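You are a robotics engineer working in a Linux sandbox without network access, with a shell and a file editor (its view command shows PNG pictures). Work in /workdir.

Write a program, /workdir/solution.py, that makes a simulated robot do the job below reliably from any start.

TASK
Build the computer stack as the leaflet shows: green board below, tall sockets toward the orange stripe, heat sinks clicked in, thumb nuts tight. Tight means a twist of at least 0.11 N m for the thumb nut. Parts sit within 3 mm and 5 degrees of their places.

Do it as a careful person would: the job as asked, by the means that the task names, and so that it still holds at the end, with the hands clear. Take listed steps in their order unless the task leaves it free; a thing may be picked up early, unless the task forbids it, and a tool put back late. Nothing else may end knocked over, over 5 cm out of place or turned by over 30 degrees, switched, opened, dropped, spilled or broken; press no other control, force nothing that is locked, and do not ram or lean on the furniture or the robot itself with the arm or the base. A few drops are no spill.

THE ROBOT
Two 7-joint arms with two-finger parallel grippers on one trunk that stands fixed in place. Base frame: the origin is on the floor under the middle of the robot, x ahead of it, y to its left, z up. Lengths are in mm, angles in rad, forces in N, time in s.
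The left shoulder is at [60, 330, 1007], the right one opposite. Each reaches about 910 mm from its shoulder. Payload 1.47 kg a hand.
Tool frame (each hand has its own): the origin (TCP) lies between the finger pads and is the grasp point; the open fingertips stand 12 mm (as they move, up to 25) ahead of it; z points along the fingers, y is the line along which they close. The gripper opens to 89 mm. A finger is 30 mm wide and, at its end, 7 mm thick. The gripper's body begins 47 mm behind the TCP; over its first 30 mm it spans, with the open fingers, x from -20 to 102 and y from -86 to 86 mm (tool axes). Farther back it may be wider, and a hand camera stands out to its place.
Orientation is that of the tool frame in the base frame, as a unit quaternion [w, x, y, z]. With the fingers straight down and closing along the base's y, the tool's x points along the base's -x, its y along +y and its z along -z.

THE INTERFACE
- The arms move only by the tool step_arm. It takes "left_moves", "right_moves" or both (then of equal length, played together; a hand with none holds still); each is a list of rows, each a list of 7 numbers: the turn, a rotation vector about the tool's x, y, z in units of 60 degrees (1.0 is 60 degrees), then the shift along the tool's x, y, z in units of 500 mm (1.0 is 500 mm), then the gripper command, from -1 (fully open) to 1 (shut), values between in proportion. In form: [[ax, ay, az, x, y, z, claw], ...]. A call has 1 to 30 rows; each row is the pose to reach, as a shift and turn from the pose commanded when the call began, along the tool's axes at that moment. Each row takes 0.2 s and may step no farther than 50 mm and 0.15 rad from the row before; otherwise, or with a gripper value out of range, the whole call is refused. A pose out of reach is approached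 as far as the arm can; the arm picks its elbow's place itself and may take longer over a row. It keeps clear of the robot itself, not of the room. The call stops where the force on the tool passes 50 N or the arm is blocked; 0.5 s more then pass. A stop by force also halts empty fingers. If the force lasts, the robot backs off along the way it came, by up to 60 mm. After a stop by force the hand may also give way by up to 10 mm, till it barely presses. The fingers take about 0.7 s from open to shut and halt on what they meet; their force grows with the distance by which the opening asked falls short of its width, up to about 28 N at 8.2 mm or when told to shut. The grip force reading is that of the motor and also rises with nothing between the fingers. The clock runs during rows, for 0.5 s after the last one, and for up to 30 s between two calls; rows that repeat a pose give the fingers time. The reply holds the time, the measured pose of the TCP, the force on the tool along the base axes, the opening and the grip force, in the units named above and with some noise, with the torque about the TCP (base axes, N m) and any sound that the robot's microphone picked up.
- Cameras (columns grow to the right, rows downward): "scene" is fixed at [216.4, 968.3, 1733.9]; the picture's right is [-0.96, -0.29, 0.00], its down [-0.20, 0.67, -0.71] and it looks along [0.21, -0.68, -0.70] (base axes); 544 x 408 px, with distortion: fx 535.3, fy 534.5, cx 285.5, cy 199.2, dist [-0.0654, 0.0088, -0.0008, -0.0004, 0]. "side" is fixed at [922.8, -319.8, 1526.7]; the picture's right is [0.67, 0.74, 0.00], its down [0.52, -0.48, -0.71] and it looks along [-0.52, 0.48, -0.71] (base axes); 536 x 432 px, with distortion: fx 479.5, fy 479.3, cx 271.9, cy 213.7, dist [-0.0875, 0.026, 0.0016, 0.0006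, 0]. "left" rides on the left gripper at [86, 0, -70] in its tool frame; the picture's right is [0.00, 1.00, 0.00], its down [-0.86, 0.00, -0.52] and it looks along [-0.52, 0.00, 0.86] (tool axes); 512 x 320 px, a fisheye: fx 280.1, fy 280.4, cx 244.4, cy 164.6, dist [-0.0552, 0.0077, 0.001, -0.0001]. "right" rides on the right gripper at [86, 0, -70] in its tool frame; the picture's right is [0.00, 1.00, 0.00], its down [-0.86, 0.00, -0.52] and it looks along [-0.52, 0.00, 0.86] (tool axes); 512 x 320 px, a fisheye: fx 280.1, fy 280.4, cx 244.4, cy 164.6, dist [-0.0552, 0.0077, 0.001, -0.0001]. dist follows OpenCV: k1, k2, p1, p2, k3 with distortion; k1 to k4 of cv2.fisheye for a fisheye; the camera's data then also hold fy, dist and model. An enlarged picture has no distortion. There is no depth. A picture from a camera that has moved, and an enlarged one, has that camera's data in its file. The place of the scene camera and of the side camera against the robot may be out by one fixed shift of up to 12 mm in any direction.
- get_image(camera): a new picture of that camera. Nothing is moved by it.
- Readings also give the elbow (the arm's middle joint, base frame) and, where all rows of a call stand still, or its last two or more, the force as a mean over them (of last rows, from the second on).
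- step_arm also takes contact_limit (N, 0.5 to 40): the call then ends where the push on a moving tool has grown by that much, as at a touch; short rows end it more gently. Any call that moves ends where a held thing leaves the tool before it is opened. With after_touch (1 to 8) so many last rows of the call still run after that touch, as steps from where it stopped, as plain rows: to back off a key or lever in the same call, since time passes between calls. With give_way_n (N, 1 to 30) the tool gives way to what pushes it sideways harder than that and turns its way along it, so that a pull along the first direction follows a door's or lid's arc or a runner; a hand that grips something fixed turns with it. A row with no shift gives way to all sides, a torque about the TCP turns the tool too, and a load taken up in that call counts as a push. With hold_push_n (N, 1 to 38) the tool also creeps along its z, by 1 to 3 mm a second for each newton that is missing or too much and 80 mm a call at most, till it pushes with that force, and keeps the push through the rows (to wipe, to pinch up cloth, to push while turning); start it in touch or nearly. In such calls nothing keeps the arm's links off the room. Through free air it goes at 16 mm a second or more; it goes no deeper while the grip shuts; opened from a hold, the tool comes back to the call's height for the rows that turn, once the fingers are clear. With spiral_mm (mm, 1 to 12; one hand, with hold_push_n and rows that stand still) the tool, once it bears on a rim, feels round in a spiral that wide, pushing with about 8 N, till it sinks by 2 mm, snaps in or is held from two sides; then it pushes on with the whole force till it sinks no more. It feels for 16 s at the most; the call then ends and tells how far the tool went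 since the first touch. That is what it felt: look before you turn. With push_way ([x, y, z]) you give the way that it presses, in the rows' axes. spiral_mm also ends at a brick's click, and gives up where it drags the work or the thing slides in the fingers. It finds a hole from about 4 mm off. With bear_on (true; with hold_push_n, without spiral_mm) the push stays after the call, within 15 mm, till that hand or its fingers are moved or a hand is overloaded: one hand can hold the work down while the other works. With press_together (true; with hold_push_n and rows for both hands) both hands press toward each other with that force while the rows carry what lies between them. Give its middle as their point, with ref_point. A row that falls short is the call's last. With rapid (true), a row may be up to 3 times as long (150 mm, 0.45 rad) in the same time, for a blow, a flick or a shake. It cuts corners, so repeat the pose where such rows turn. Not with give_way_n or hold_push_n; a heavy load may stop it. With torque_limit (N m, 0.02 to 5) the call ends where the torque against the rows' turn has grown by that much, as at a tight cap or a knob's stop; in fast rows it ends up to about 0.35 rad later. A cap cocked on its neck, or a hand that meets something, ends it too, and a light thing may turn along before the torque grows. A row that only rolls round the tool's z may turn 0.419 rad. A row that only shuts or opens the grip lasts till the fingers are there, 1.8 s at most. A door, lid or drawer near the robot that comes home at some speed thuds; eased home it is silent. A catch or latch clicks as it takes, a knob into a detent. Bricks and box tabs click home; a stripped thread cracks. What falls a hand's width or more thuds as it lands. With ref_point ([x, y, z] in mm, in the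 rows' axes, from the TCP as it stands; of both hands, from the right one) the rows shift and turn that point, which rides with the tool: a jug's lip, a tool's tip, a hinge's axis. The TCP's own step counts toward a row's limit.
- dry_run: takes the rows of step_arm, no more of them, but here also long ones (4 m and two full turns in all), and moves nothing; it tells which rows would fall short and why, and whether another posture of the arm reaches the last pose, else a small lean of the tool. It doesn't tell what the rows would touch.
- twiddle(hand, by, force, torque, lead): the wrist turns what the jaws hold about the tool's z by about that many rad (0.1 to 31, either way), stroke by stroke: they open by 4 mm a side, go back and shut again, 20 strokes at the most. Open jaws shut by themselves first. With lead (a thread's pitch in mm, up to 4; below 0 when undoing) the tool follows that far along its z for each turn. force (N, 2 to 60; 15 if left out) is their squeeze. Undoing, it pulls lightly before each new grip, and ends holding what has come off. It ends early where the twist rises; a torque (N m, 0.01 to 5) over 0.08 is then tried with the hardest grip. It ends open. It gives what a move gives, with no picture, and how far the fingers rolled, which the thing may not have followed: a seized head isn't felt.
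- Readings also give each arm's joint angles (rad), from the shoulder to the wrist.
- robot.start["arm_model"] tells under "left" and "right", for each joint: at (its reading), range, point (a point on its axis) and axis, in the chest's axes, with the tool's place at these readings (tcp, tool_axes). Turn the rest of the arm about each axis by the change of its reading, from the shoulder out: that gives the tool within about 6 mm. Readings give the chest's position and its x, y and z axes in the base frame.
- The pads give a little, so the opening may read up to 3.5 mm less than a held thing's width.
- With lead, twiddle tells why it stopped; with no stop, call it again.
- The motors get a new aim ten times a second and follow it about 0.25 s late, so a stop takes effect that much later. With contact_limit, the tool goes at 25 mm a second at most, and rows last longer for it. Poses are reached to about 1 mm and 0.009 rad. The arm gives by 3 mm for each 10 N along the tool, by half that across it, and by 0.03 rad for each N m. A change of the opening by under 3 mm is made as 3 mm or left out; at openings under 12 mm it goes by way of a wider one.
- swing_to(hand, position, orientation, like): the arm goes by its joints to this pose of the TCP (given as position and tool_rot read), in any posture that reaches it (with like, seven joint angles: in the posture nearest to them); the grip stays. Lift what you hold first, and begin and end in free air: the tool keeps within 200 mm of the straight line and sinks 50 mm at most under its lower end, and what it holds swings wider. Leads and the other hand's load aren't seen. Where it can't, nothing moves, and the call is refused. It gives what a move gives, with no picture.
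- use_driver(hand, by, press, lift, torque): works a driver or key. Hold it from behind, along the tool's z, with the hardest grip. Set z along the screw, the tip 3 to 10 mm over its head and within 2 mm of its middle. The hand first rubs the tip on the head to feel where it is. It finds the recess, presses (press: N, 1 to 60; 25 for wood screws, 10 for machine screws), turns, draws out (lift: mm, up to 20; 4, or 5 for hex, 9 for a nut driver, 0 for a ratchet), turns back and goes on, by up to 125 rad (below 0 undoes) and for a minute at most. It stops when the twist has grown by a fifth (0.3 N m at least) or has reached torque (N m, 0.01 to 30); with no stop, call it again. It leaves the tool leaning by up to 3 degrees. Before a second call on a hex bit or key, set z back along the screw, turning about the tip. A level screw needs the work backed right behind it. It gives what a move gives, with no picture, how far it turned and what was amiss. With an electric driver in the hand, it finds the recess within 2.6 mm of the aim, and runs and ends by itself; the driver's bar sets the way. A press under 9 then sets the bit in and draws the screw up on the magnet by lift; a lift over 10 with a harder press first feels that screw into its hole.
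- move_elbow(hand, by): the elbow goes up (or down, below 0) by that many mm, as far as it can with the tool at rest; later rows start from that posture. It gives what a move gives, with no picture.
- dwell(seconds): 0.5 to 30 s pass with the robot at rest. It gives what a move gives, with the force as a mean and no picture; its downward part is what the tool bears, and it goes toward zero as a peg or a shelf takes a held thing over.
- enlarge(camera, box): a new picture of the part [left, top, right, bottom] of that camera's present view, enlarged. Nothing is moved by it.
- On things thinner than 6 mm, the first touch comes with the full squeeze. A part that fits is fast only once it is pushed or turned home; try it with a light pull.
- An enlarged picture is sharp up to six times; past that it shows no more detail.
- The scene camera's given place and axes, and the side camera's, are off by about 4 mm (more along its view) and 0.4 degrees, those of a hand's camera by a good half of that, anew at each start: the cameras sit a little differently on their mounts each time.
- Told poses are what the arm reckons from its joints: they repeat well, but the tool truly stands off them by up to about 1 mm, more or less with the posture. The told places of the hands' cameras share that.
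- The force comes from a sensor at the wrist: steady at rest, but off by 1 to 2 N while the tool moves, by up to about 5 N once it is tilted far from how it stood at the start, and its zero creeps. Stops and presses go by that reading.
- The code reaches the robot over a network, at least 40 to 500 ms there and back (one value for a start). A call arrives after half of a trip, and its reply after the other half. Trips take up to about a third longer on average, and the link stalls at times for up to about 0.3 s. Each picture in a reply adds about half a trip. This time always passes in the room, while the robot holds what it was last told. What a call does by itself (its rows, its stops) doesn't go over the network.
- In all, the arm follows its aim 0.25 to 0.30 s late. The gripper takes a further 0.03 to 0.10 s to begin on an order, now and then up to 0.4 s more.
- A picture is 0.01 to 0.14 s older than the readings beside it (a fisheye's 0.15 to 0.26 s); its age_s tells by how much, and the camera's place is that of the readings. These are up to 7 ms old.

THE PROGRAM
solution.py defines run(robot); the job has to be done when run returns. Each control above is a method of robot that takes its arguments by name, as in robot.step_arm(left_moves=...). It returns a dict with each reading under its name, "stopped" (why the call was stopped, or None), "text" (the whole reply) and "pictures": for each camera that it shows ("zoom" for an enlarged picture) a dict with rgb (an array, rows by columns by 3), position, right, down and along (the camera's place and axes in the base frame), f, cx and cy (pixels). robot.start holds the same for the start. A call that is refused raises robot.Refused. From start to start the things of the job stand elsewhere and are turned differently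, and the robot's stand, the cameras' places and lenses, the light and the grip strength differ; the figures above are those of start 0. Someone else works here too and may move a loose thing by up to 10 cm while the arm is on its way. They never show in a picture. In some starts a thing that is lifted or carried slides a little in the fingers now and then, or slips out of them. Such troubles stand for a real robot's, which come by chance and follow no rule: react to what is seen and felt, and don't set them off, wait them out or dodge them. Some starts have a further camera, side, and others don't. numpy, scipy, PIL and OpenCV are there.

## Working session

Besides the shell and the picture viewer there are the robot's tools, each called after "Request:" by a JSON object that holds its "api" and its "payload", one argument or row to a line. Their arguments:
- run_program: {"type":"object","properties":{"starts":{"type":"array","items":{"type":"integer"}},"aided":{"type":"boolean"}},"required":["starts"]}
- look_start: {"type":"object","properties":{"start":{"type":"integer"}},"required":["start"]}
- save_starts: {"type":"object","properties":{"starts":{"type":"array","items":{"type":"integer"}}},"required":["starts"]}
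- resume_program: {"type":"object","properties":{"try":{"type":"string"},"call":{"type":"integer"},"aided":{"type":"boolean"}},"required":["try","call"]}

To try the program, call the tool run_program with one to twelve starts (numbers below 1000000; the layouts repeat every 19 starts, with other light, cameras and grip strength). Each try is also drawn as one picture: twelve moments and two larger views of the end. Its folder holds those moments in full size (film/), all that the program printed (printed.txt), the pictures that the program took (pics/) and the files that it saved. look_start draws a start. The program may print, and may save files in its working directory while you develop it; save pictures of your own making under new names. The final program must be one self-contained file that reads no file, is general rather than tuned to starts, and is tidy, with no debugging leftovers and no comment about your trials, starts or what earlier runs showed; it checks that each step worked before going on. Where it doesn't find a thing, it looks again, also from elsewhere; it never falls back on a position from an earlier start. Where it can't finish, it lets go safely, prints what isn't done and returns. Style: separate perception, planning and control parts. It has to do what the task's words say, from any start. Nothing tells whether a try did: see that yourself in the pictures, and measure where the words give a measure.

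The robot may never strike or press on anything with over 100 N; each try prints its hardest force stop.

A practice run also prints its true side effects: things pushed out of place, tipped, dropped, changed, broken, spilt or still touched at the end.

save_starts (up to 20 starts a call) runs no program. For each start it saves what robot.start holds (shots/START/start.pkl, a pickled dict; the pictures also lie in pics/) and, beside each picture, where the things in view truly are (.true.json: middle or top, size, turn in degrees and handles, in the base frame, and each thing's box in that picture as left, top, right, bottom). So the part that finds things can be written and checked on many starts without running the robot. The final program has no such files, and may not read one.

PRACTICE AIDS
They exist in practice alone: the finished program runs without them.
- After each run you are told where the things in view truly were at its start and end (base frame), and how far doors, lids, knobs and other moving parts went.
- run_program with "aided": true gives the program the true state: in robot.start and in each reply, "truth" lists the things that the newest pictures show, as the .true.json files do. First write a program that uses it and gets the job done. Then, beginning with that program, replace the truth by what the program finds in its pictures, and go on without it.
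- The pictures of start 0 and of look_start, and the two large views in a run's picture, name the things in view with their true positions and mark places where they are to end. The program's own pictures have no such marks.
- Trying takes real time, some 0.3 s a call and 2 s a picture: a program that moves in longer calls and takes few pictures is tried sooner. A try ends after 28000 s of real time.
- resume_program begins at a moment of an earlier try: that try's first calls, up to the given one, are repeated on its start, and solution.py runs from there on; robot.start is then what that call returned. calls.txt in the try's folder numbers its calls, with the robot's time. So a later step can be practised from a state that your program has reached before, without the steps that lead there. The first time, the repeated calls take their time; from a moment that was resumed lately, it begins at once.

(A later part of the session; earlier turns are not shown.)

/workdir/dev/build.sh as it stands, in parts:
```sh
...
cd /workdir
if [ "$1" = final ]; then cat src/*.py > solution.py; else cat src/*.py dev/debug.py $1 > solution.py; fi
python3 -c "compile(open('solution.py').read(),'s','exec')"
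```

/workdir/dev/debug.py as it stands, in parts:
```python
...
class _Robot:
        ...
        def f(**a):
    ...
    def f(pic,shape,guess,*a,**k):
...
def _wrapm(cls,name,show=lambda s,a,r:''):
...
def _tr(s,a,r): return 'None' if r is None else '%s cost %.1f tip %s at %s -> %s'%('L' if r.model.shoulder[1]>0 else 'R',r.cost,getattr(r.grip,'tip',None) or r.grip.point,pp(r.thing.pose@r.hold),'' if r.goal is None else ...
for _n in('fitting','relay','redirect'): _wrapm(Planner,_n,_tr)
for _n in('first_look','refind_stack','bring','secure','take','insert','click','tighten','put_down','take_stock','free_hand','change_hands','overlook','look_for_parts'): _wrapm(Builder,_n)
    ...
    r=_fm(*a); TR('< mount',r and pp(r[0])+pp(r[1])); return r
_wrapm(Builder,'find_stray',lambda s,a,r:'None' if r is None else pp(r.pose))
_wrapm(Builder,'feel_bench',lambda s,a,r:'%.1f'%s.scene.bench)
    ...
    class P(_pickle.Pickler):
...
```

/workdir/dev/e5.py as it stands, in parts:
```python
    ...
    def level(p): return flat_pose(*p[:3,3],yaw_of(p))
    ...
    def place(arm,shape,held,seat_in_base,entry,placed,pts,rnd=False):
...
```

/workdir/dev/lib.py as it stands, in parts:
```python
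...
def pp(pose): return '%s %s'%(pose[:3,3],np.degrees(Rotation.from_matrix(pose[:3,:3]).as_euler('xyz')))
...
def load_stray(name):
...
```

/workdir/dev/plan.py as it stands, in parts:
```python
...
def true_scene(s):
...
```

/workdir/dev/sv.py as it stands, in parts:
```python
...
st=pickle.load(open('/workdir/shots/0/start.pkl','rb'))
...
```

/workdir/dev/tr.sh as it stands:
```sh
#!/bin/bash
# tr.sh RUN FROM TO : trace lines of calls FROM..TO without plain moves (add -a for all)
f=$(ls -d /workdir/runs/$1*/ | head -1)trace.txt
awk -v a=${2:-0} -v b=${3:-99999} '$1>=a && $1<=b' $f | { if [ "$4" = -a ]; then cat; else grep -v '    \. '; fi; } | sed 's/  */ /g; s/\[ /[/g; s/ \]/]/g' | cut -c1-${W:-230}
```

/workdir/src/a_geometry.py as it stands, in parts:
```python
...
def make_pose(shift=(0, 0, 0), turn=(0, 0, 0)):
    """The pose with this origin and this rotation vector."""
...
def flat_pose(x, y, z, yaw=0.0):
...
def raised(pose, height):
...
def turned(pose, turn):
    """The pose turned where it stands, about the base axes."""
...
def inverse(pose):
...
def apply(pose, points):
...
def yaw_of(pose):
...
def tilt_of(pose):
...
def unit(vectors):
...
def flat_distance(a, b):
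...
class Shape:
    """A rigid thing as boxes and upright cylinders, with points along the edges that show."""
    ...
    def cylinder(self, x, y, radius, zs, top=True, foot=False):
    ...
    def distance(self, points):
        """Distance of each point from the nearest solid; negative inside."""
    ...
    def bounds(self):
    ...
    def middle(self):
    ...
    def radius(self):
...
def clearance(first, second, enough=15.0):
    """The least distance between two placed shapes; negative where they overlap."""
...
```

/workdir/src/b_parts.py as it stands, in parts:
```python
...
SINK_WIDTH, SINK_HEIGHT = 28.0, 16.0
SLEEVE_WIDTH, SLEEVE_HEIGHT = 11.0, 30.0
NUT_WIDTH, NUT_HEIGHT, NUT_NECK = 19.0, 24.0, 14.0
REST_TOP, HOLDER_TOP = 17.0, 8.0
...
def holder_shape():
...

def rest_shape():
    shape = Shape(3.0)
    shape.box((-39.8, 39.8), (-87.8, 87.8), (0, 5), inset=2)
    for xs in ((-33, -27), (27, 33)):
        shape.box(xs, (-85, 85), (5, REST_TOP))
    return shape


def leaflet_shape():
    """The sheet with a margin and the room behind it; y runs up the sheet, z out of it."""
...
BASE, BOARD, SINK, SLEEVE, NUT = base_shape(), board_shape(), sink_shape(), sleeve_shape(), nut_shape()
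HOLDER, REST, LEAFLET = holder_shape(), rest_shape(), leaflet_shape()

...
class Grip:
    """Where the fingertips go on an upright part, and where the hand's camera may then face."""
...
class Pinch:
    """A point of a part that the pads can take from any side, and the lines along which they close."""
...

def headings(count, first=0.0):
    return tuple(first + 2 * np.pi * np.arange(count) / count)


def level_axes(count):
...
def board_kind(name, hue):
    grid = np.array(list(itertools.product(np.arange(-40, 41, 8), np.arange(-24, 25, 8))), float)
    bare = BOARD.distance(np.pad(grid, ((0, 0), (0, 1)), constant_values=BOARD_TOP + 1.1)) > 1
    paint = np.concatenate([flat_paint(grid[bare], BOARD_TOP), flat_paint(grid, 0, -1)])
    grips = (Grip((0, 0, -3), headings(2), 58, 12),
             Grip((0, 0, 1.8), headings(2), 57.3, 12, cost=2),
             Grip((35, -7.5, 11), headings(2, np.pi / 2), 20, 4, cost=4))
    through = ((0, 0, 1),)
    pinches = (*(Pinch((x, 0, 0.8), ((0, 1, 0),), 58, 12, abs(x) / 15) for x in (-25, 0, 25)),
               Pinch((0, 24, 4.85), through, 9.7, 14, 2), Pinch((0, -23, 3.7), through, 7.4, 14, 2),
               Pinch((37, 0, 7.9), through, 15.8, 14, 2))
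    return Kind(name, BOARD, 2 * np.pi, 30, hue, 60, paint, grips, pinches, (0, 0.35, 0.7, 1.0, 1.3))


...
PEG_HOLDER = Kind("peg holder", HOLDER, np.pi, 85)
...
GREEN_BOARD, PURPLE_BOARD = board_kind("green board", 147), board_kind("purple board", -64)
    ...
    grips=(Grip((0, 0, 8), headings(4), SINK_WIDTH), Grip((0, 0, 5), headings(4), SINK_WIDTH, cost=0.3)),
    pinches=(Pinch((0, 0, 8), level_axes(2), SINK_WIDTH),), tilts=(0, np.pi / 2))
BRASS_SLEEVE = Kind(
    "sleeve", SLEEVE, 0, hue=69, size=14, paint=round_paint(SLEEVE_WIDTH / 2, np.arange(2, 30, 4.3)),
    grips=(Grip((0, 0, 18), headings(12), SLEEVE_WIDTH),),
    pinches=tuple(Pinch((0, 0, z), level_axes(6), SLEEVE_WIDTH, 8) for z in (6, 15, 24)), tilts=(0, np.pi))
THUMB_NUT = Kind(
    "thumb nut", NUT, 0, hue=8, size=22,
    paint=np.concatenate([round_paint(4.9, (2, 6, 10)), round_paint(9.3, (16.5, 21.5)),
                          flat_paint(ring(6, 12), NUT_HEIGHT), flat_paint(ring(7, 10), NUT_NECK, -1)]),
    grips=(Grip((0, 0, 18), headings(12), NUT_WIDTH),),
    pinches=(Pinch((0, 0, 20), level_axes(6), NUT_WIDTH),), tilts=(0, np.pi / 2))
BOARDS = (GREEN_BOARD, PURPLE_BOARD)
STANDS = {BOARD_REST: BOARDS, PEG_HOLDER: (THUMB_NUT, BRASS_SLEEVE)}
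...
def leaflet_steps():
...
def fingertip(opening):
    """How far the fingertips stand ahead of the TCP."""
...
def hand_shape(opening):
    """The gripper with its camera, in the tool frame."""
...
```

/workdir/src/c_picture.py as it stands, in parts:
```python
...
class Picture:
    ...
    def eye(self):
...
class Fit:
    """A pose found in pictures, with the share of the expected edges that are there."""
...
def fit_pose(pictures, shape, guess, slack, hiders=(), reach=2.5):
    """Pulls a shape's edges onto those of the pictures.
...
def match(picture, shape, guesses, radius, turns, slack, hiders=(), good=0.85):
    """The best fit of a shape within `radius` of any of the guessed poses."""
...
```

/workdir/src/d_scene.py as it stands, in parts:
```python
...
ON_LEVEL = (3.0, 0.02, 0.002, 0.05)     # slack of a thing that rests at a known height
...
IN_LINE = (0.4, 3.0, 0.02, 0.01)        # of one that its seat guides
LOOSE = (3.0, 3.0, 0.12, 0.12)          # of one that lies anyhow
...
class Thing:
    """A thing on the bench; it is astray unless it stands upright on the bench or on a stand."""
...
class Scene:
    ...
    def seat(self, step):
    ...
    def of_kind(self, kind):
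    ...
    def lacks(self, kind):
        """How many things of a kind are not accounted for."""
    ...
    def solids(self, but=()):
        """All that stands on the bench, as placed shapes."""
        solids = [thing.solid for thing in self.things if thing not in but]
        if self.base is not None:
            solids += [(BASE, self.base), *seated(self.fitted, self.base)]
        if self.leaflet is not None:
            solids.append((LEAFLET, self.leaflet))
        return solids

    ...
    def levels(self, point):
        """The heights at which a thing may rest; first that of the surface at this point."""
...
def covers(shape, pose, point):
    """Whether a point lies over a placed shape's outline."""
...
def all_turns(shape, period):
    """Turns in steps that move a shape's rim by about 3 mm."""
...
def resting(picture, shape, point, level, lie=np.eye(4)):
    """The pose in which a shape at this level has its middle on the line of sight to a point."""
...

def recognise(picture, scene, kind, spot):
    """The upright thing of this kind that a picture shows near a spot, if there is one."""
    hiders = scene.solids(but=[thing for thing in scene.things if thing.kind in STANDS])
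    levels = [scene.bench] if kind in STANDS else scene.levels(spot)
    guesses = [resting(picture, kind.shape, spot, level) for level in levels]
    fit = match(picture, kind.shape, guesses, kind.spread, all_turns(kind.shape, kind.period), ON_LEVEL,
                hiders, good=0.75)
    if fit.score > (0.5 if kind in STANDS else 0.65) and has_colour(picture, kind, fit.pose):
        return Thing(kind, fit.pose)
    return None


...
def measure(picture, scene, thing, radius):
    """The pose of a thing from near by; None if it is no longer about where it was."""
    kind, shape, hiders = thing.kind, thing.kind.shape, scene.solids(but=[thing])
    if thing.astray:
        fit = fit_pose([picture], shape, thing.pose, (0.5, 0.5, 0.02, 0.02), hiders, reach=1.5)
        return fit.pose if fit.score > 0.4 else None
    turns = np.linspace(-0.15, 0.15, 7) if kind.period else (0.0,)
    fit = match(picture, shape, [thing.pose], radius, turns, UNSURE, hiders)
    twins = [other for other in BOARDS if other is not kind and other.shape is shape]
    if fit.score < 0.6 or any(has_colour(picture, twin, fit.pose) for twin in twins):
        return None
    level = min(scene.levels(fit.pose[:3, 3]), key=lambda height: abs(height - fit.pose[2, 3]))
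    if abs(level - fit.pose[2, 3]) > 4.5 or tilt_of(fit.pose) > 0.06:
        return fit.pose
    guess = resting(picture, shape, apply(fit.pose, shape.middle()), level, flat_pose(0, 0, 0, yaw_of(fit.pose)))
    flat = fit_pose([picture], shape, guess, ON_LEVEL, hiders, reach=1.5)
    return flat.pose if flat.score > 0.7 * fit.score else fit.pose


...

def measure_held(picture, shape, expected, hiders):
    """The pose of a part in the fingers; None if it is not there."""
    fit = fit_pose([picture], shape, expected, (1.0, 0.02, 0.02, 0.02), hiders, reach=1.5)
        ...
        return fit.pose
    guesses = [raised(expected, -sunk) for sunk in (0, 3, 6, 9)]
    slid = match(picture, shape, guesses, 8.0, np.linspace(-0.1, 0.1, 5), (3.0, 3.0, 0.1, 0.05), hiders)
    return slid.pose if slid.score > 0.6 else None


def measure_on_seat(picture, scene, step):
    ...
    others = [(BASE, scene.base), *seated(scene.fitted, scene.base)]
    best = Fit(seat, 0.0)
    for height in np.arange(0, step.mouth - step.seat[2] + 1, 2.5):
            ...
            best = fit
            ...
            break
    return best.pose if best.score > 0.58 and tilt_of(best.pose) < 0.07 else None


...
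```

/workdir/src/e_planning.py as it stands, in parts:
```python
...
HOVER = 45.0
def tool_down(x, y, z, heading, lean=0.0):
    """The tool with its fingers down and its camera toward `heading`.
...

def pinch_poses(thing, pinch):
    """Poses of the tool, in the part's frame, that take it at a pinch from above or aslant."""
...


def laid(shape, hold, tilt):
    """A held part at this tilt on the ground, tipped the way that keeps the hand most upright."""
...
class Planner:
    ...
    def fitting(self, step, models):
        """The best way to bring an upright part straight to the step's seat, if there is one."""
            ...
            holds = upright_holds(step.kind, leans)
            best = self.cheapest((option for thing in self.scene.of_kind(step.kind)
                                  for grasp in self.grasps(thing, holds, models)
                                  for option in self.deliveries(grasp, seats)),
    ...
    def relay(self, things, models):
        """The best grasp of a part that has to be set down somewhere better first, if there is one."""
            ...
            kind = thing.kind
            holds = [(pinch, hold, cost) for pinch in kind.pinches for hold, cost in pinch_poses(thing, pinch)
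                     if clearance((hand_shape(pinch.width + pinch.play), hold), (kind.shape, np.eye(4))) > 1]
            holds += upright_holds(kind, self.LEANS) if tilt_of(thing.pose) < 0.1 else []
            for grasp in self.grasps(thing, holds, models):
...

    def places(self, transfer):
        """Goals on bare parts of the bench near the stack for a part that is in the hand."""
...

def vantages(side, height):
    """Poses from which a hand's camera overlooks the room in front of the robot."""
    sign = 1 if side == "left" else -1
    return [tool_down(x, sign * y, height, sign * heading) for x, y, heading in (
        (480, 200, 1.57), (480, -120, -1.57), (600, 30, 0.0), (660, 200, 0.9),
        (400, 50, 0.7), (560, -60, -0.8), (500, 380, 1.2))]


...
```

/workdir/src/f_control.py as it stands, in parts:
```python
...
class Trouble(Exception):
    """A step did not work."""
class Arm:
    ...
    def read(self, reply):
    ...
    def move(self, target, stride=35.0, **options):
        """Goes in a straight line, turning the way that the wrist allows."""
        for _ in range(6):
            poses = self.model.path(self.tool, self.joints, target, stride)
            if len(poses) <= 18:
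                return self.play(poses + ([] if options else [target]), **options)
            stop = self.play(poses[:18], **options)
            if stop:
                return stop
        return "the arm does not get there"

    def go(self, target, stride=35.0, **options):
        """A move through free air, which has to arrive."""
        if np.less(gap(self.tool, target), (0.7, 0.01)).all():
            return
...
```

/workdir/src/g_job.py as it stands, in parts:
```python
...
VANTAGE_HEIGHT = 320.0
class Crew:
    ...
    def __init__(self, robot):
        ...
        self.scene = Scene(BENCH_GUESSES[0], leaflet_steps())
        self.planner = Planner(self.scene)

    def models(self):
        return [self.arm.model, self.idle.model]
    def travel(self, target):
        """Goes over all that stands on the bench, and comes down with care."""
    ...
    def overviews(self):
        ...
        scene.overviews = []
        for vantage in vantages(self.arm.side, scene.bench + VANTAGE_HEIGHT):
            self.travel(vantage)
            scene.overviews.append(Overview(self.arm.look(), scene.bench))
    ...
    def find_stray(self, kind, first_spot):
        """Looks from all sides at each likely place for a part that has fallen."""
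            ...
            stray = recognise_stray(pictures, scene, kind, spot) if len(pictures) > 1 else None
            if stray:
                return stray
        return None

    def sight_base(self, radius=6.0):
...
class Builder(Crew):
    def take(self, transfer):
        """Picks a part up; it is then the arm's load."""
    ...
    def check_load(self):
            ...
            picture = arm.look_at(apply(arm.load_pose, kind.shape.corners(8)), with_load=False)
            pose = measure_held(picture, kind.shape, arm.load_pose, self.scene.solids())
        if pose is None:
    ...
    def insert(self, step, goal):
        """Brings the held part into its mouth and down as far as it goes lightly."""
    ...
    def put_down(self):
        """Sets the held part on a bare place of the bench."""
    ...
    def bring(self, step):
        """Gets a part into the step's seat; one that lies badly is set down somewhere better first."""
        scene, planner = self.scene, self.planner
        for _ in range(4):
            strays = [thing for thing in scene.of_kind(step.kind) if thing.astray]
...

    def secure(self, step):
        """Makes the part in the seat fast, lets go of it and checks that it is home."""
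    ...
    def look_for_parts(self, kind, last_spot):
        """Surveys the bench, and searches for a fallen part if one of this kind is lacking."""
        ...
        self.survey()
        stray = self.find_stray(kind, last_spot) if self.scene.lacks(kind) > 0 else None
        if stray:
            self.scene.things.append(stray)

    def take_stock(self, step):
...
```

View /tmp/m.png

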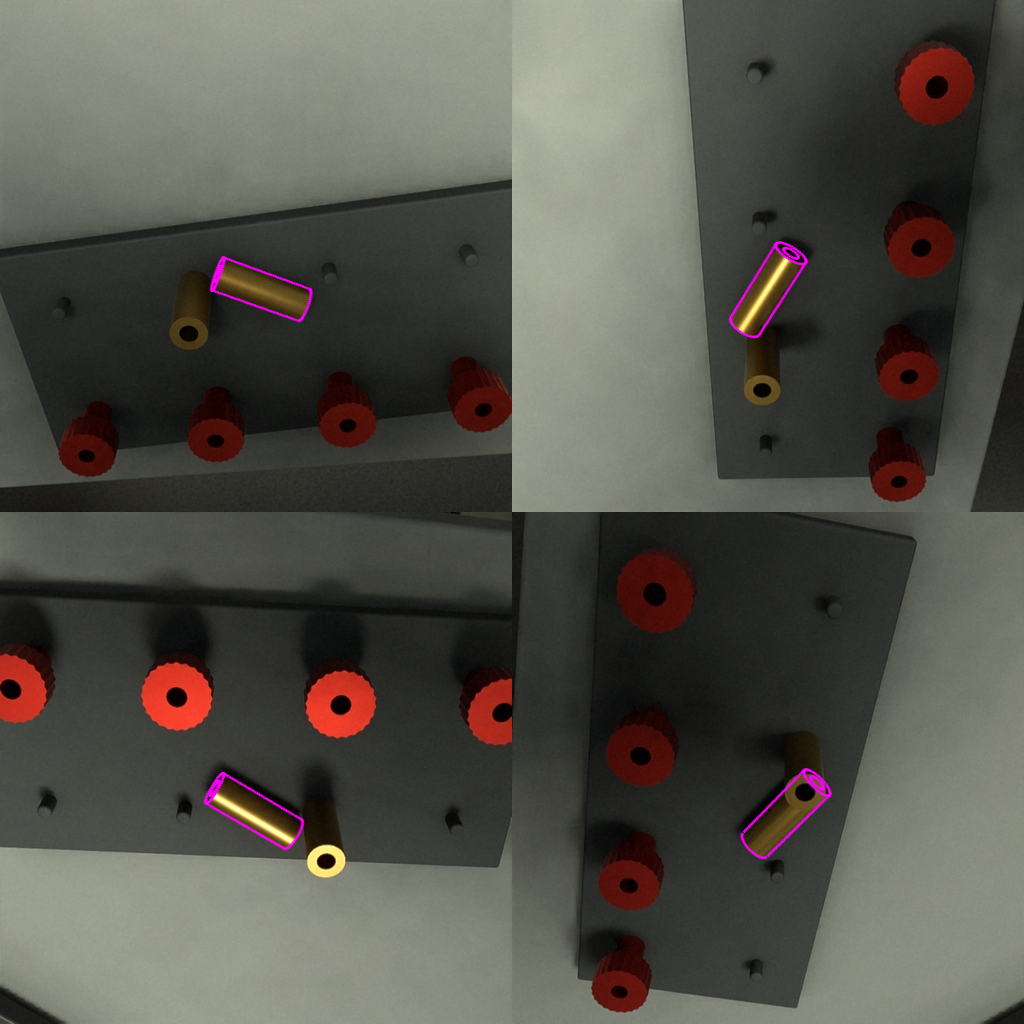

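```bash
cd /workdir && n=$(grep -m1 "!! check_load" runs/023_start61/trace.txt | awk '{print $1}'); W=180 dev/tr.sh 023_start61 $((n-10)) $((n+12)) -a | grep -vE "^ *[0-9]+ [0-9.]+ (>|!!) " | head -32; grep -E "< (survey|find_stray|relay)" runs/023_start61/trace.txt | sed 's/  */ /g' | cut -c1-120; echo; n=$(grep -m1 "!! secure" runs/023_start60/trace.txt | awk '{print $1}'); W=150 dev/tr.sh 023_start60 $((n-2)) $((n+8)) | grep -v " > "
```

```text
 80 160.5 match BOARD 0.91 [647.17 164.82 759.29][0.05 0.21 -140.74] d [-0.7 -0.98 0.86] 0.2s
 80 160.5 fit_pose BOARD 0.90 [646.74 164.47 758.44][0.01 -0.13 -140.75] d [0.04 0.05 0.01] 0.1s
 81 161.8 . l step 2 [647.5 164. 826.8] F [-0.2 0.1 -0.1] Tz 0.0 w 69.5 q7 0.9 e1215 
 82 164.2 l step 5 {'contact_limit': 5} [646.5 165.3 780.6] F [-0.3 0. 0.2] Tz -0.01 w 69.5 q7 0.9 e1199 
 83 165.6 . l step 4 [646.3 164.5 781.4] F [-0.3 0. -0.1] Tz -0.01 w 69.5 q7 0.9 e1199 
 84 167.0 . l step 3 [646.6 164.3 781.9] F [-0.3 0. -0.1] Tz -0.01 w 58.0 q7 0.9 e1198 
 85 167.0 fit_pose BOARD 0.83 [646.13 164.37 758.46][-0. -0.38 -140.8] d [-0.62 -0.1 0.02] 0.1s
 86 168.8 . l step 5 [646.5 165.4 797.7] F [-0.1 0. -0.6] Tz -0.01 w 58.0 q7 0.9 e1205 
 87 170.2 . l step 4 [646.5 165.3 870.7] F [-0.2 0.1 -0.6] Tz -0.01 w 58.0 q7 0.9 e1226 
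 88 173.4 . l step 13 [602.4 -9.6 869.8] F [-0.1 0.1 -0.4] Tz 0.0 w 57.5 q7 -0.3 e1203 
 89 174.8 l step 3 {'contact_limit': 8} [601.8 -8.7 849.8] F [-0.2 -0.1 -0.4] Tz 0.0 w 57.5 q7 -0.3 e1199 
 90 174.8 fit_pose BOARD 0.42 [602.39 -8.7 826.35][0.24 2.98 128.07] d [0.42 -0.23 -0.] 0.1s
 90 174.8 match BOARD 0.51 [602.53 -8.9 825.91][-0.08 4.19 128.04] d [0.56 -0.44 -0.45] 0.8s
 90 174.8 < redirect L cost 7.5 tip (0, 0, 0) at [601.8 -8.7 849.8][-179.9 -0.46 -51.8] -> [508.67 107.55 764.86][-179.71 -0.24 -30.05]
 91 177.0 . l step 2 [602.5 -9.2 870.6] F [-0.3 -0.1 -0.5] Tz 0.0 w 57.5 q7 -0.3 e1203 
 92 178.0 . l step 2 [601.5 -8.7 869.4] F [-0.2 0. -0.5] Tz 0.0 w 57.5 q7 -0.3 e1204 
 93 179.8 . l step 6 [508.7 107.9 869.3] F [-0.3 -0.1 -0.6] Tz 0.0 w 57.5 q7 -0.0 e1282 
 94 183.0 l step 7 {'contact_limit': 8} [509.1 107.3 805.3] F [-0.3 -0.1 -0.4] Tz 0.0 w 57.5 q7 0.0 e1266 
 95 186.8 l step 16 {'contact_limit': 3} [508.1 107.4 775.2] F [-0.3 -0.1 -0.4] Tz -0.01 w 57.5 q7 0.0 e1256 
 96 188.1 l step 16 {'contact_limit': 2.5} [508.4 107.5 773.8] F [-0.1 0. 0.3] Tz 0.0 w 57.5 q7 0.0 e1255 stopped in row 4 (left hand): TOUCH 
 97 189.3 . l step 2 [508.3 107.5 773.8] F [-0.2 0.1 0.1] Tz 0.0 w 68.0 q7 0.0 e1255 
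 98 190.9 . l step 5 [507.8 108. 819.2] F [-0.2 -0.2 0.2] Tz -0.01 w 68.0 q7 0.0 e1270 
 99 191.9 . l step 2 [507.7 108.1 848.9] F [-0.3 -0.2 -0.1] Tz -0.01 w 68.0 q7 -0.0 e1278 
 100 193.1 . l step 2 [507.7 108.1 848.9] F [-0.4 -0.1 -0.1] Tz 0.0 w 88.8 q7 -0.0 e1278 
 101 194.1 . l step 2 [508.2 108. 858.9] F [-0.4 -0.1 -0.1] Tz 0.0 w 88.8 q7 -0.0 e1280 
 102 196.0 . l step 6 [601.8 -8.7 891.2] F [-0.4 0. -0.2] Tz 0.0 w 88.8 q7 0.1 e1207 
 75 153.1 < survey green [648. 166. 758.]; purple [711. 88. 758.]; peg ho [419. -56. 741.]; thumb [357. -28. 749.]; thum
 130 222.1 < survey green [510. 109. 741.]; purple [712. 88. 758.]; board [678. 129. 741.]; peg ho [419. -56. 741.]; thu

 371 548.0 match STACK 0.55 [434.8 145.04 740.11][-0.5 0.19 -86.29] d [-0.33 0.03 -0.41] 0.9s
 371 548.0 match STACK 0.69 [434.81 144.94 740.38][-0.62 0.17 -86.28] d [-0.32 -0.07 -0.14] 1.3s
 371 548.0 fit_pose BASE 0.84 [434.65 145.09 740.53][-0.08 -0.04 -86.24] d [-0.4 0.25 0.] 0.1s
 372 548.0 fit_pose SINK 0.47 [434.1 145.04 797.14][0.36 0.23 -86.37] d [-0.55 -0.05 -0.28] 0.0s
 372 548.0 fit_pose SINK 0.34 [434.79 144.95 801.92][-0.16 1.68 -86.45] d [0.13 -0.14 1.99] 0.0s
 372 548.0 < seen_height inf
 372 548.0 !! secure the upper heat sink is not on its seat
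 378 558.8 match STACK 0.70 [435.45 145.1 740.57][-0.13 0.22 -86.33] d [0.8 0.01 0.05] 0.8s
 378 558.8 match STACK 0.75 [435.49 145.1 740.73][-0.09 0.22 -86.34] d [0.83 0.01 0.21] 1.3s
 378 558.8 fit_pose BASE 0.87 [435.34 145.35 740.53][0.1 -0.03 -86.35] d [-0.11 0.29 0.] 0.0s
 379 558.8 match STACK 0.67 [435.45 145.16 740.44][-0.15 0.27 -86.36] d [0.11 -0.19 -0.08] 0.8s
 379 558.8 match STACK 0.74 [435.47 145.16 740.55][-0.11 0.26 -86.35] d [0.13 -0.18 0.03] 1.3s
 379 558.8 fit_pose BASE 0.93 [435.37 145.39 740.53][0.11 -0.02 -86.32] d [-0.14 0.32 0.] 0.1s
 380 558.8 fit_pose SINK 1.00 [435.65 144.96 797.87][-0.25 0.3 -86.31] d [0.28 -0.43 0.45] 0.1s
 380 558.8 < seen_height 0.4
```

```bash
cd /workdir && python3 - <<'EOF'
import glob,re,cv2,numpy as np
def nth(run,call):
    # picture of the robot call with this number
    calls=[l.split() for l in open(f'runs/{run}/calls.txt')]
    k=sum(1 for c in calls if c and c[0].isdigit() and int(c[0])<=call and c[3] in('enlarge','get_image'))
    fs=sorted(glob.glob(f'runs/{run}/pics/*.png'),key=lambda f:int(re.findall(r'/(\d+)_',f)[-1]))
    fs=[f for f in fs if not f.split('/')[-1].startswith('000')]
    return fs[k-1]
open('dev/nth.py','w').write(open('/dev/stdin').read() if 0 else '''import glob,re
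def nth(run,call):
    d=glob.glob(f'/workdir/runs/{run}*')[0]
    calls=[l.split() for l in open(d+'/calls.txt')]
    k=sum(1 for c in calls if c and c[0].isdigit() and int(c[0])<=call and c[3] in('enlarge','get_image'))
    fs=sorted(glob.glob(d+'/pics/*.png'),key=lambda f:int(re.findall(r'/(\\d+)_',f)[-1]))
    return [f for f in fs if not f.split('/')[-1].startswith('000')][k-1]
''')
fs=[nth('023_start61',85),nth('023_start61',90),nth('023_start60',372),nth('023_start60',380)]
print(fs)
ims=[cv2.imread(f) for f in fs]; ims=[cv2.resize(i,(440,int(440*i.shape[0]/i.shape[1]))) for i in ims]
H=max(i.shape[0] for i in ims); M=np.zeros((2*H,880,3),np.uint8)
for k,i in enumerate(ims): M[k//2*H:k//2*H+i.shape[0],k%2*440:k%2*440+440]=i
cv2.imwrite('/tmp/m.png',M)
EOF
```

```text
['runs/023_start61/pics/102_zoom.png', 'runs/023_start61/pics/108_zoom.png', 'runs/023_start60/pics/415_zoom.png', 'runs/023_start60/pics/423_zoom.png']
```

View /tmp/m.png

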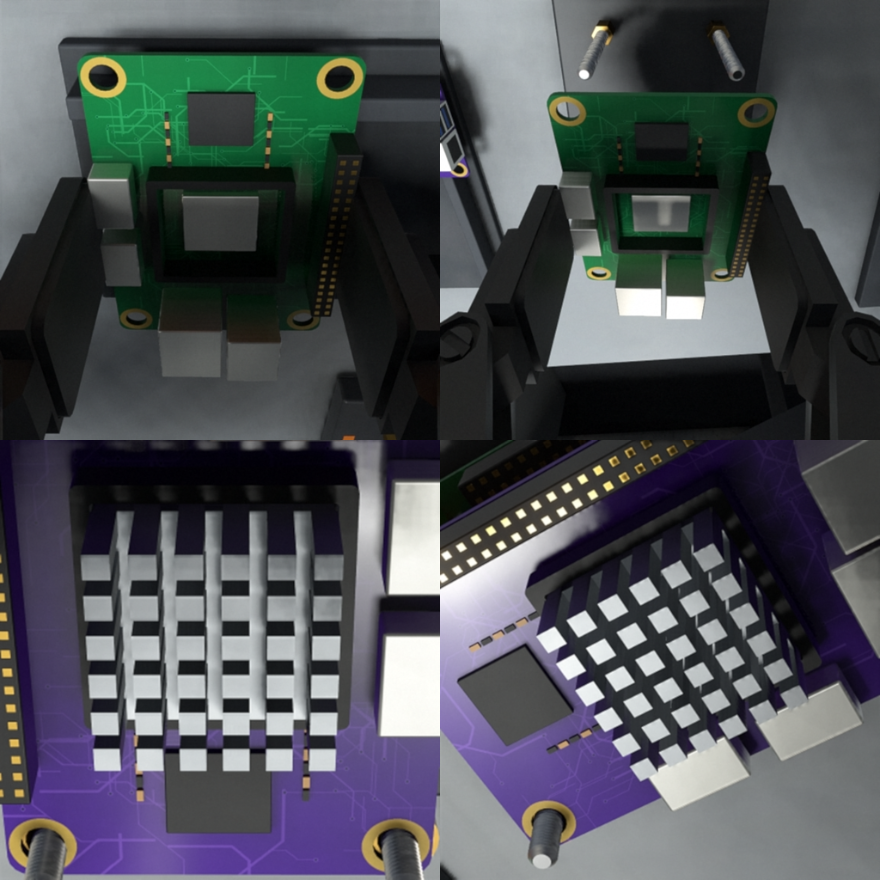

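```bash
cd /workdir && cat > /tmp/v.py <<'EOF'
exec(open('/workdir/dev/lib.py').read())
pics,sc,kind,spot=load_stray('runs/023_start53/stray_382.pkl')
H=sc.of_kind(PEG_HOLDER)[0].pose
f=fit_pose(pics,HOLDER,H,(3,.1,.002,.05),reach=4); print(pp(f.pose),f.score); H=f.pose
for t in sc.things:
    if t.kind in (THUMB_NUT,BRASS_SLEEVE): print(t.kind.name,apply(inverse(H),t.pose[:3,3]))
for r in (2.0,2.3):
  for h in (6,8,10,12):
    S=Shape(0.5); S.cylinder(0,0,r,(-h,0))
    f=fit_pose(pics,S,H@make_pose((23,-22,8+h)),(1,2,.002,.05),reach=2); print(r,h,'%.2f'%f.score,apply(inverse(H),f.pose[:3,3]))
EOF
python3 /tmp/v.py
```

```text
[455.15 -25.1  739.73] [-0.05  0.02 93.37] 0.7786259541984732
thumb nut [-21.71  65.92   8.14]
thumb nut [-21.76 -65.74   8.02]
thumb nut [-21.73 -21.83   8.06]
thumb nut [-21.62  22.03   8.1 ]
sleeve [23.97 22.08  8.12]
2.0 6 0.62 [ 23.05 -22.15  15.74]
2.0 8 0.64 [ 23.05 -22.18  15.79]
2.0 10 0.64 [ 22.98 -22.18  15.84]
2.0 12 0.66 [ 22.87 -22.21  15.97]
2.3 6 0.66 [ 22.76 -22.19  16.17]
2.3 8 0.68 [ 22.74 -22.17  16.29]
2.3 10 0.73 [ 22.69 -22.16  16.35]
2.3 12 0.71 [ 22.67 -22.15  16.46]
```

```bash
cd /workdir && python3 - <<'EOF'
p='src/b_parts.py'; s=open(p).read()
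s=s.replace('''def rest_shape():''','''def pegs_shape():
    shape = Shape(1.5)
    for x, y in itertools.product((-23, 23), (-66, -22, 22, 66)):
        shape.cylinder(x, y, 2.2, (HOLDER_TOP, HOLDER_TOP + 8.2))
    return shape


def rest_shape():''').replace("HOLDER, REST, LEAFLET = holder_shape(), rest_shape(), leaflet_shape()","HOLDER, PEGS, REST, LEAFLET = holder_shape(), pegs_shape(), rest_shape(), leaflet_shape()")
s=s.replace('''             Grip((0, 0, 1.8), headings(2), 57.3, 12, cost=2),
             Grip((35, -7.5, 11), headings(2, np.pi / 2), 20, 4, cost=4))
    through = ((0, 0, 1),)
    pinches = (*(Pinch((x, 0, 0.8), ((0, 1, 0),), 58, 12, abs(x) / 15) for x in (-25, 0, 25)),
               Pinch((0, 24, 4.85), through, 9.7, 14, 2), Pinch((0, -23, 3.7), through, 7.4, 14, 2),
               Pinch((37, 0, 7.9), through, 15.8, 14, 2))
''','''             Grip((0, 0, 1.8), headings(2), 57.3, 12, cost=2))
    pinches = (*(Pinch((x, 0, 0.8), ((0, 1, 0),), 58, 12, abs(x) / 15) for x in (-25, 0, 25)),
               Pinch((0, 24, 4.85), THROUGH, 9.7, 14, 2), Pinch((0, -23, 3.7), THROUGH, 7.4, 14, 2),
               Pinch((37, 0, 7.9), THROUGH, 15.8, 14, 2), Pinch((35, -7.5, 14.5), level_axes(1), 20, 5, 3))
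''')
s=s.replace('''def headings(count''','''THROUGH = ((0.0, 0.0, 1.0),)


def headings(count''')
s=s.replace("    pinches=(Pinch((0, 0, 8), level_axes(2), SINK_WIDTH),), tilts=(0, np.pi / 2))","    pinches=(Pinch((0, 0, 8), level_axes(2), SINK_WIDTH), Pinch((0, 0, 8), THROUGH, SINK_HEIGHT, cost=2)),\n    tilts=(0, np.pi / 2))")
s=s.replace("    pinches=tuple(Pinch((0, 0, z), level_axes(6), SLEEVE_WIDTH, 8) for z in (6, 15, 24)), tilts=(0, np.pi))","    pinches=(*(Pinch((0, 0, z), level_axes(12), SLEEVE_WIDTH, 7) for z in (6, 15, 24)),\n             Pinch((0, 0, 15), THROUGH, SLEEVE_HEIGHT, 7, 2)),\n    tilts=(0, np.pi, np.pi / 2))")
s=s.replace("    pinches=(Pinch((0, 0, 20), level_axes(6), NUT_WIDTH),), tilts=(0, np.pi / 2))","    pinches=(Pinch((0, 0, 20), level_axes(12), NUT_WIDTH, 8), Pinch((0, 0, 12), THROUGH, NUT_HEIGHT, 8, 2)),\n    tilts=(0, np.pi / 2))")
open(p,'w').write(s)

p='src/d_scene.py'; s=open(p).read()
s=s.replace('''        if self.base is not None:
            solids += [(BASE''','''        solids += [(PEGS, holder.pose) for holder in self.of_kind(PEG_HOLDER) if holder not in but]
        if self.base is not None:
            solids += [(BASE''')
a=s.index("    levels = [scene.bench] if kind in STANDS else"); b=s.index("    if fit.score > (0.5 if kind in STANDS")
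s=s[:a]+'''    levels = [scene.bench] if kind in STANDS else scene.levels(spot)
    guesses = [resting(picture, kind.shape, spot, level) for level in levels]
    fit = match(picture, kind.shape, guesses, kind.spread, all_turns(kind.shape, kind.period), ON_LEVEL,
                hiders, good=0.75)
    under = scene.levels(fit.pose[:3, 3])[0]
    if kind not in STANDS and abs(under - fit.pose[2, 3]) > 1:
        fit = max(fit, on_level(picture, kind.shape, fit.pose, under, hiders), key=lambda f: f.score)
'''+s[b:]
s=s.replace('''def recognise(picture''','''def on_level(picture, shape, pose, level, hiders):
    """The fit of an upright shape that shows where this pose does, but stands at this level."""
    guess = resting(picture, shape, apply(pose, shape.middle()), level, flat_pose(0, 0, 0, yaw_of(pose)))
    return fit_pose([picture], shape, guess, ON_LEVEL, hiders, reach=1.5)


def recognise(picture''')
a=s.index("    guess = resting(picture, shape, apply(fit.pose, shape.middle()), level"); b=s.index("    return flat.pose if flat.score")
s=s[:a]+"    flat = on_level(picture, shape, fit.pose, level, hiders)\n"+s[b:]
s=s.replace('''def measure_held(picture, shape, expected, hiders):''','''def measure_held(picture, shape, tool, expected, hiders):''')
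s=s.replace('''    guesses = [raised(expected, -sunk) for sunk in (0, 3, 6, 9)]
    slid = match(picture, shape, guesses, 8.0, np.linspace(-0.1, 0.1, 5), (3.0, 3.0, 0.1, 0.05), hiders)
    return slid.pose if slid.score > 0.6 else None
''','''    guesses = [raised(expected, -sunk) for sunk in (0, 3, 6, 9)]
    guesses += [turned(expected, pitch * tool[:3, 1]) for pitch in (0.12, -0.12, 0.24, -0.24)]
    slid = match(picture, shape, guesses, 8.0, np.linspace(-0.1, 0.1, 5), LOOSE, hiders)
    return slid.pose if slid.score > 0.65 else None
''')
a=s.index("    best = Fit(seat, 0.0)"); b=s.index("    return best.pose if best.score > 0.58")
s=s[:a]+'''    best, shape = Fit(seat, 0.0), step.kind.shape
    heights = np.arange(0, step.mouth - step.seat[2] + 1, 2.5)
    fits = itertools.chain((fit_pose([picture], shape, raised(seat, h), IN_LINE, others, 2.0) for h in heights),
                           (match(picture, shape, [raised(seat, h)], 2.5, (0.0,), IN_LINE, others) for h in heights[:3]))
    for fit in fits:
        if fit.score > best.score + 0.05 and flat_distance(fit.pose, seat) < 2.0:
            best = fit
        if best.score > 0.8:
            break
'''+s[b:]
open(p,'w').write(s)

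p='src/d_stray.py'; s=open(p).read()
s+='''

def measure_neighbours(pictures, scene, stray):
    """Corrects the poses of the things round a stray part from the pictures that show it."""
    for thing in scene.things:
        if not thing.astray and flat_distance(thing.pose, stray.pose) < 40 + thing.kind.shape.radius():
            fit = fit_pose(pictures, thing.kind.shape, thing.pose, ON_LEVEL, scene.solids(but=[thing]), 3.0)
            thing.pose = fit.pose if fit.score > 0.6 else thing.pose
'''
open(p,'w').write(s)

p='src/e_planning.py'; s=open(p).read()
a=s.index("def pinch_poses("); b=s.index("def laid(")
s=s[:a]+'''def bite(shape, width, hold):
    """The area of a part that lies under the pad that has less of it."""
    pads = np.array(list(itertools.product((1.2 - width / 2, width / 2 - 1.2), np.arange(-14.5, 15),
                                           fingertip(width) - np.arange(0.5, 14))))[:, (1, 0, 2)]
    return (shape.distance(apply(hold, pads)) < 0.3).reshape(2, -1).sum(axis=1).min()


def pinch_holds(thing, pinch):
    """The ways to take a part at a pinch, from above or aslant."""
    shape, down = thing.kind.shape, -thing.pose[2, :3]
    axes = sorted(np.array(pinch.axes), key=lambda axis: abs(axis @ down))
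    for across in (side * axis for axis in axes[::1 if len(axes) < 3 else 3 if tilt_of(thing.pose) % 3 < 0.3 else 99] for side in (-1, 1)):
        if abs(across @ down) > 0.85:
            continue
        along = unit(down - across * (across @ down))
        square = make_pose(pinch.point)
        square[:3, :3] = np.stack([np.cross(across, along), across, along], axis=1)
        for lean, depth, aside in itertools.product((0, 0.35, -0.35, 0.55, -0.55, 0.8, 1.05), (9, 3.5), (0, -9, 9)):
            hold = square @ make_pose(turn=(0, lean, 0)) @ make_pose((aside, 0, depth - fingertip(pinch.width)))
            area = bite(shape, pinch.width, hold)
            if area > 15 and clearance((hand_shape(pinch.width + pinch.play), hold), (shape, np.eye(4))) > 1:
                yield pinch, hold, 100 / area


'''+s[b:]
s=s.replace('''            holds = [(pinch, hold, cost) for pinch in kind.pinches for hold, cost in pinch_poses(thing, pinch)
                     if clearance((hand_shape(pinch.width + pinch.play), hold), (kind.shape, np.eye(4))) > 1]
''','''            holds = [hold for pinch in kind.pinches for hold in pinch_holds(thing, pinch)]
''')
s=s.replace('''    axes = sorted(np.array(pinch.axes), key=lambda axis: abs(axis @ down))
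    for across in (side * axis for axis in axes[::1 if len(axes) < 3 else 3 if tilt_of(thing.pose) % 3 < 0.3 else 99] for side in (-1, 1)):
        if abs(across @ down) > 0.85:
            continue
''','''    slopes = np.abs(np.array(pinch.axes) @ down)
    axes = np.array(pinch.axes)[slopes < min(slopes.min() + 0.3, 0.85)]
    for across in (*axes, *-axes):
''')
s=s.replace('''def vantages(side, height):
    """Poses from which a hand's camera overlooks the room in front of the robot."""
    sign = 1 if side == "left" else -1
    return [tool_down(x, sign * y, height, sign * heading) for x, y, heading in (
        (480, 200, 1.57), (480, -120, -1.57), (600, 30, 0.0), (660, 200, 0.9),
        (400, 50, 0.7), (560, -60, -0.8), (500, 380, 1.2))]
''','''def vantages(side, height, round_):
    """Poses from which a hand's camera overlooks the room in front of the robot; each round begins at another."""
    sign, first = 1 if side == "left" else -1, round_ % 3
    main = [(480, 200, 1.57), (480, -120, -1.57), (600, 30, 0.0)]
    more = [(660, 200, 0.9), (400, 50, 0.7), (560, -60, -0.8), (500, 380, 1.2)]
    return [tool_down(x, sign * y, height, sign * heading) for x, y, heading in main[first:] + main[:first] + more]
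''')
open(p,'w').write(s)

p='src/g_job.py'; s=open(p).read()
s=s.replace('''        self.planner = Planner(self.scene)
''','''        self.planner = Planner(self.scene)
        self.rounds = itertools.count()
''').replace("scene.bench + VANTAGE_HEIGHT):\n            self.travel(vantage)","scene.bench + VANTAGE_HEIGHT, next(self.rounds)):\n            self.travel(vantage)")
s=s.replace("measure_held(picture, kind.shape, arm.load_pose,","measure_held(picture, kind.shape, arm.tool, arm.load_pose,")
s=s.replace('''            if stray:
                return stray
        return None
''','''            if stray:
                scene.things.append(stray)
                return measure_neighbours(pictures, scene, stray)
''').replace('''        stray = self.find_stray(kind, last_spot) if self.scene.lacks(kind) > 0 else None
        if stray:
            self.scene.things.append(stray)
''','''        if self.scene.lacks(kind) > 0:
            self.find_stray(kind, last_spot)
''')
a=s.index("        scene, planner = self.scene, self.planner\n        for _ in range(4):"); b=s.index("    def secure(")
s=s[:a]+'''        for _ in range(6):
            transfer = self.planner.next_transfer(step, self.models())
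            if transfer is None:
                raise Trouble(f"no {step.kind.name} can be taken")
            self.take(transfer)
            if transfer.goal is not None:
                return self.insert(step, transfer.goal)
            self.put_down()
            self.look_for_parts(step.kind, apply(self.arm.tool, (0, 0, HOVER + 20)))
        raise Trouble(f"the {step.kind.name} does not come to stand upright")

'''+s[b:]
open(p,'w').write(s)

p='src/e_planning.py'; s=open(p).read()
s=s.replace("(option for thing in self.scene.of_kind(step.kind)\n","(option for thing in self.scene.of_kind(step.kind) if not thing.astray\n")
s=s.replace('''    def places(self''','''    def next_transfer(self, step, models):
        """What to do next for a step; a transfer without a goal only moves a part to a better place.

        A part that has fallen onto the stack is cleared off first. Other strays wait till they are
        needed, and where there is no room to take one, its nearest neighbour makes way.
        """
        scene = self.scene
        things = scene.of_kind(step.kind)
        on_stack = [thing for thing in things if thing.astray and flat_distance(thing.pose, scene.base) < BASE.radius()]
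        neighbours = sorted((other for thing in things for other in scene.things
                             if other.kind not in (*STANDS, step.kind) and clearance(thing.solid, other.solid, 50) < 40),
                            key=lambda other: min(flat_distance(other.pose, thing.pose) for thing in things))
        return (self.relay(on_stack, models) or self.fitting(step, models) or self.relay(things, models)
                or self.relay(neighbours[:1], models))

    def places(self''')
open(p,'w').write(s)
p='dev/debug.py'; s=open(p).read()
s=s.replace("_wrapm(Builder,'find_stray',lambda s,a,r:'None' if r is None else pp(r.pose))","_wrapm(Builder,'find_stray')").replace("for _n in('fitting','relay','redirect')","for _n in('next_transfer','redirect')")
open(p,'w').write(s)
EOF
cat > dev/mc.py <<'EOF'
# Monte Carlo of fallen sleeves / nuts on the holder: is there a grasp?
exec(open('/workdir/dev/plan.py').read().split("if __name__")[0])
rng=np.random.default_rng(1); kind={'s':BRASS_SLEEVE,'n':THUMB_NUT}[sys.argv[1]]; res=[]
for trial in range(int(sys.argv[2])):
    sc,M=true_scene(trial%19); P=Planner(sc); H=sc.of_kind(PEG_HOLDER)[0].pose
    mine=sc.of_kind(kind); peg=mine[rng.integers(4)].pose
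    sc.things=[t for t in sc.things if t.kind not in (kind,BRASS_SLEEVE,GREEN_BOARD)]
    while True:
        a=rng.uniform(0,2*np.pi); r=kind.shape.bounds()[1][0]
        pose=flat_pose(*(peg[:2,3]+rng.normal(0,15,2)),748+r,a)@make_pose(turn=(0,np.pi/2,0))@make_pose(turn=(0,0,rng.uniform(0,7)))@make_pose(-kind.shape.middle())
        if covers(HOLDER,H,apply(pose,kind.shape.middle())) and min(clearance((kind.shape,pose),o) for o in sc.solids())>-0.1: break
    t=Thing(kind,pose,True); sc.things.append(t); t0=time.time()
    r=P.relay([t],M)
    res.append('--' if r is None else '%.0f%s'%(r.cost,'T' if r.grip.axes is THROUGH else ''))
print(*res,'%.1fs'%(time.time()-t0))
EOF
dev/build.sh; python3 dev/mc.py s 38 & python3 dev/mc.py n 38; wait
cat > /tmp/v.py <<'EOF'
exec(open('/workdir/dev/plan.py').read().split("if __name__")[0])
sc,M=true_scene(9); P=Planner(sc); st=leaflet_steps()
sc.things.remove(sc.of_kind(GREEN_BOARD)[0])
r=P.next_transfer(st[6],M); print(r.cost,r.grip,pp(r.hold),bite(BOARD,r.grip.width,r.hold),pp(r.thing.pose@r.hold),apply(r.hold,[(-15,0,24.6),(15,0,24.6)]))
EOF
python3 /tmp/v.py
```

```text
21 18 19 20 24T 24T 22 17 17 19 23 17 20 24 24T 17 23 23 17 21 24 16 20 21 23 23 16 23 17 23 22 22 23 27T 18 24T 25T 23 0.5s
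25T 23 25T 25T 23 23 25T -- -- 23 25T -- 24 25T -- 25T 23 -- 23 16 25T 17 25T 22 25T 23 24 -- 23 -- 25T 23 -- 23 25T 23 23 25T 1.1s
13.799501818288544 Pinch(point=(35, -7.5, 14.5), axes=((np.float64(1.0), np.float64(0.0), 0.0),), width=20, play=5, cost=3) [ 35.   -10.88  37.23] [180.   -31.51  90.  ] 51 [809.23  70.08 794.23] [180.   -31.51 -32.  ] [[ 35.   -10.81   8.42]
 [ 35.    14.77  24.1 ]]
```

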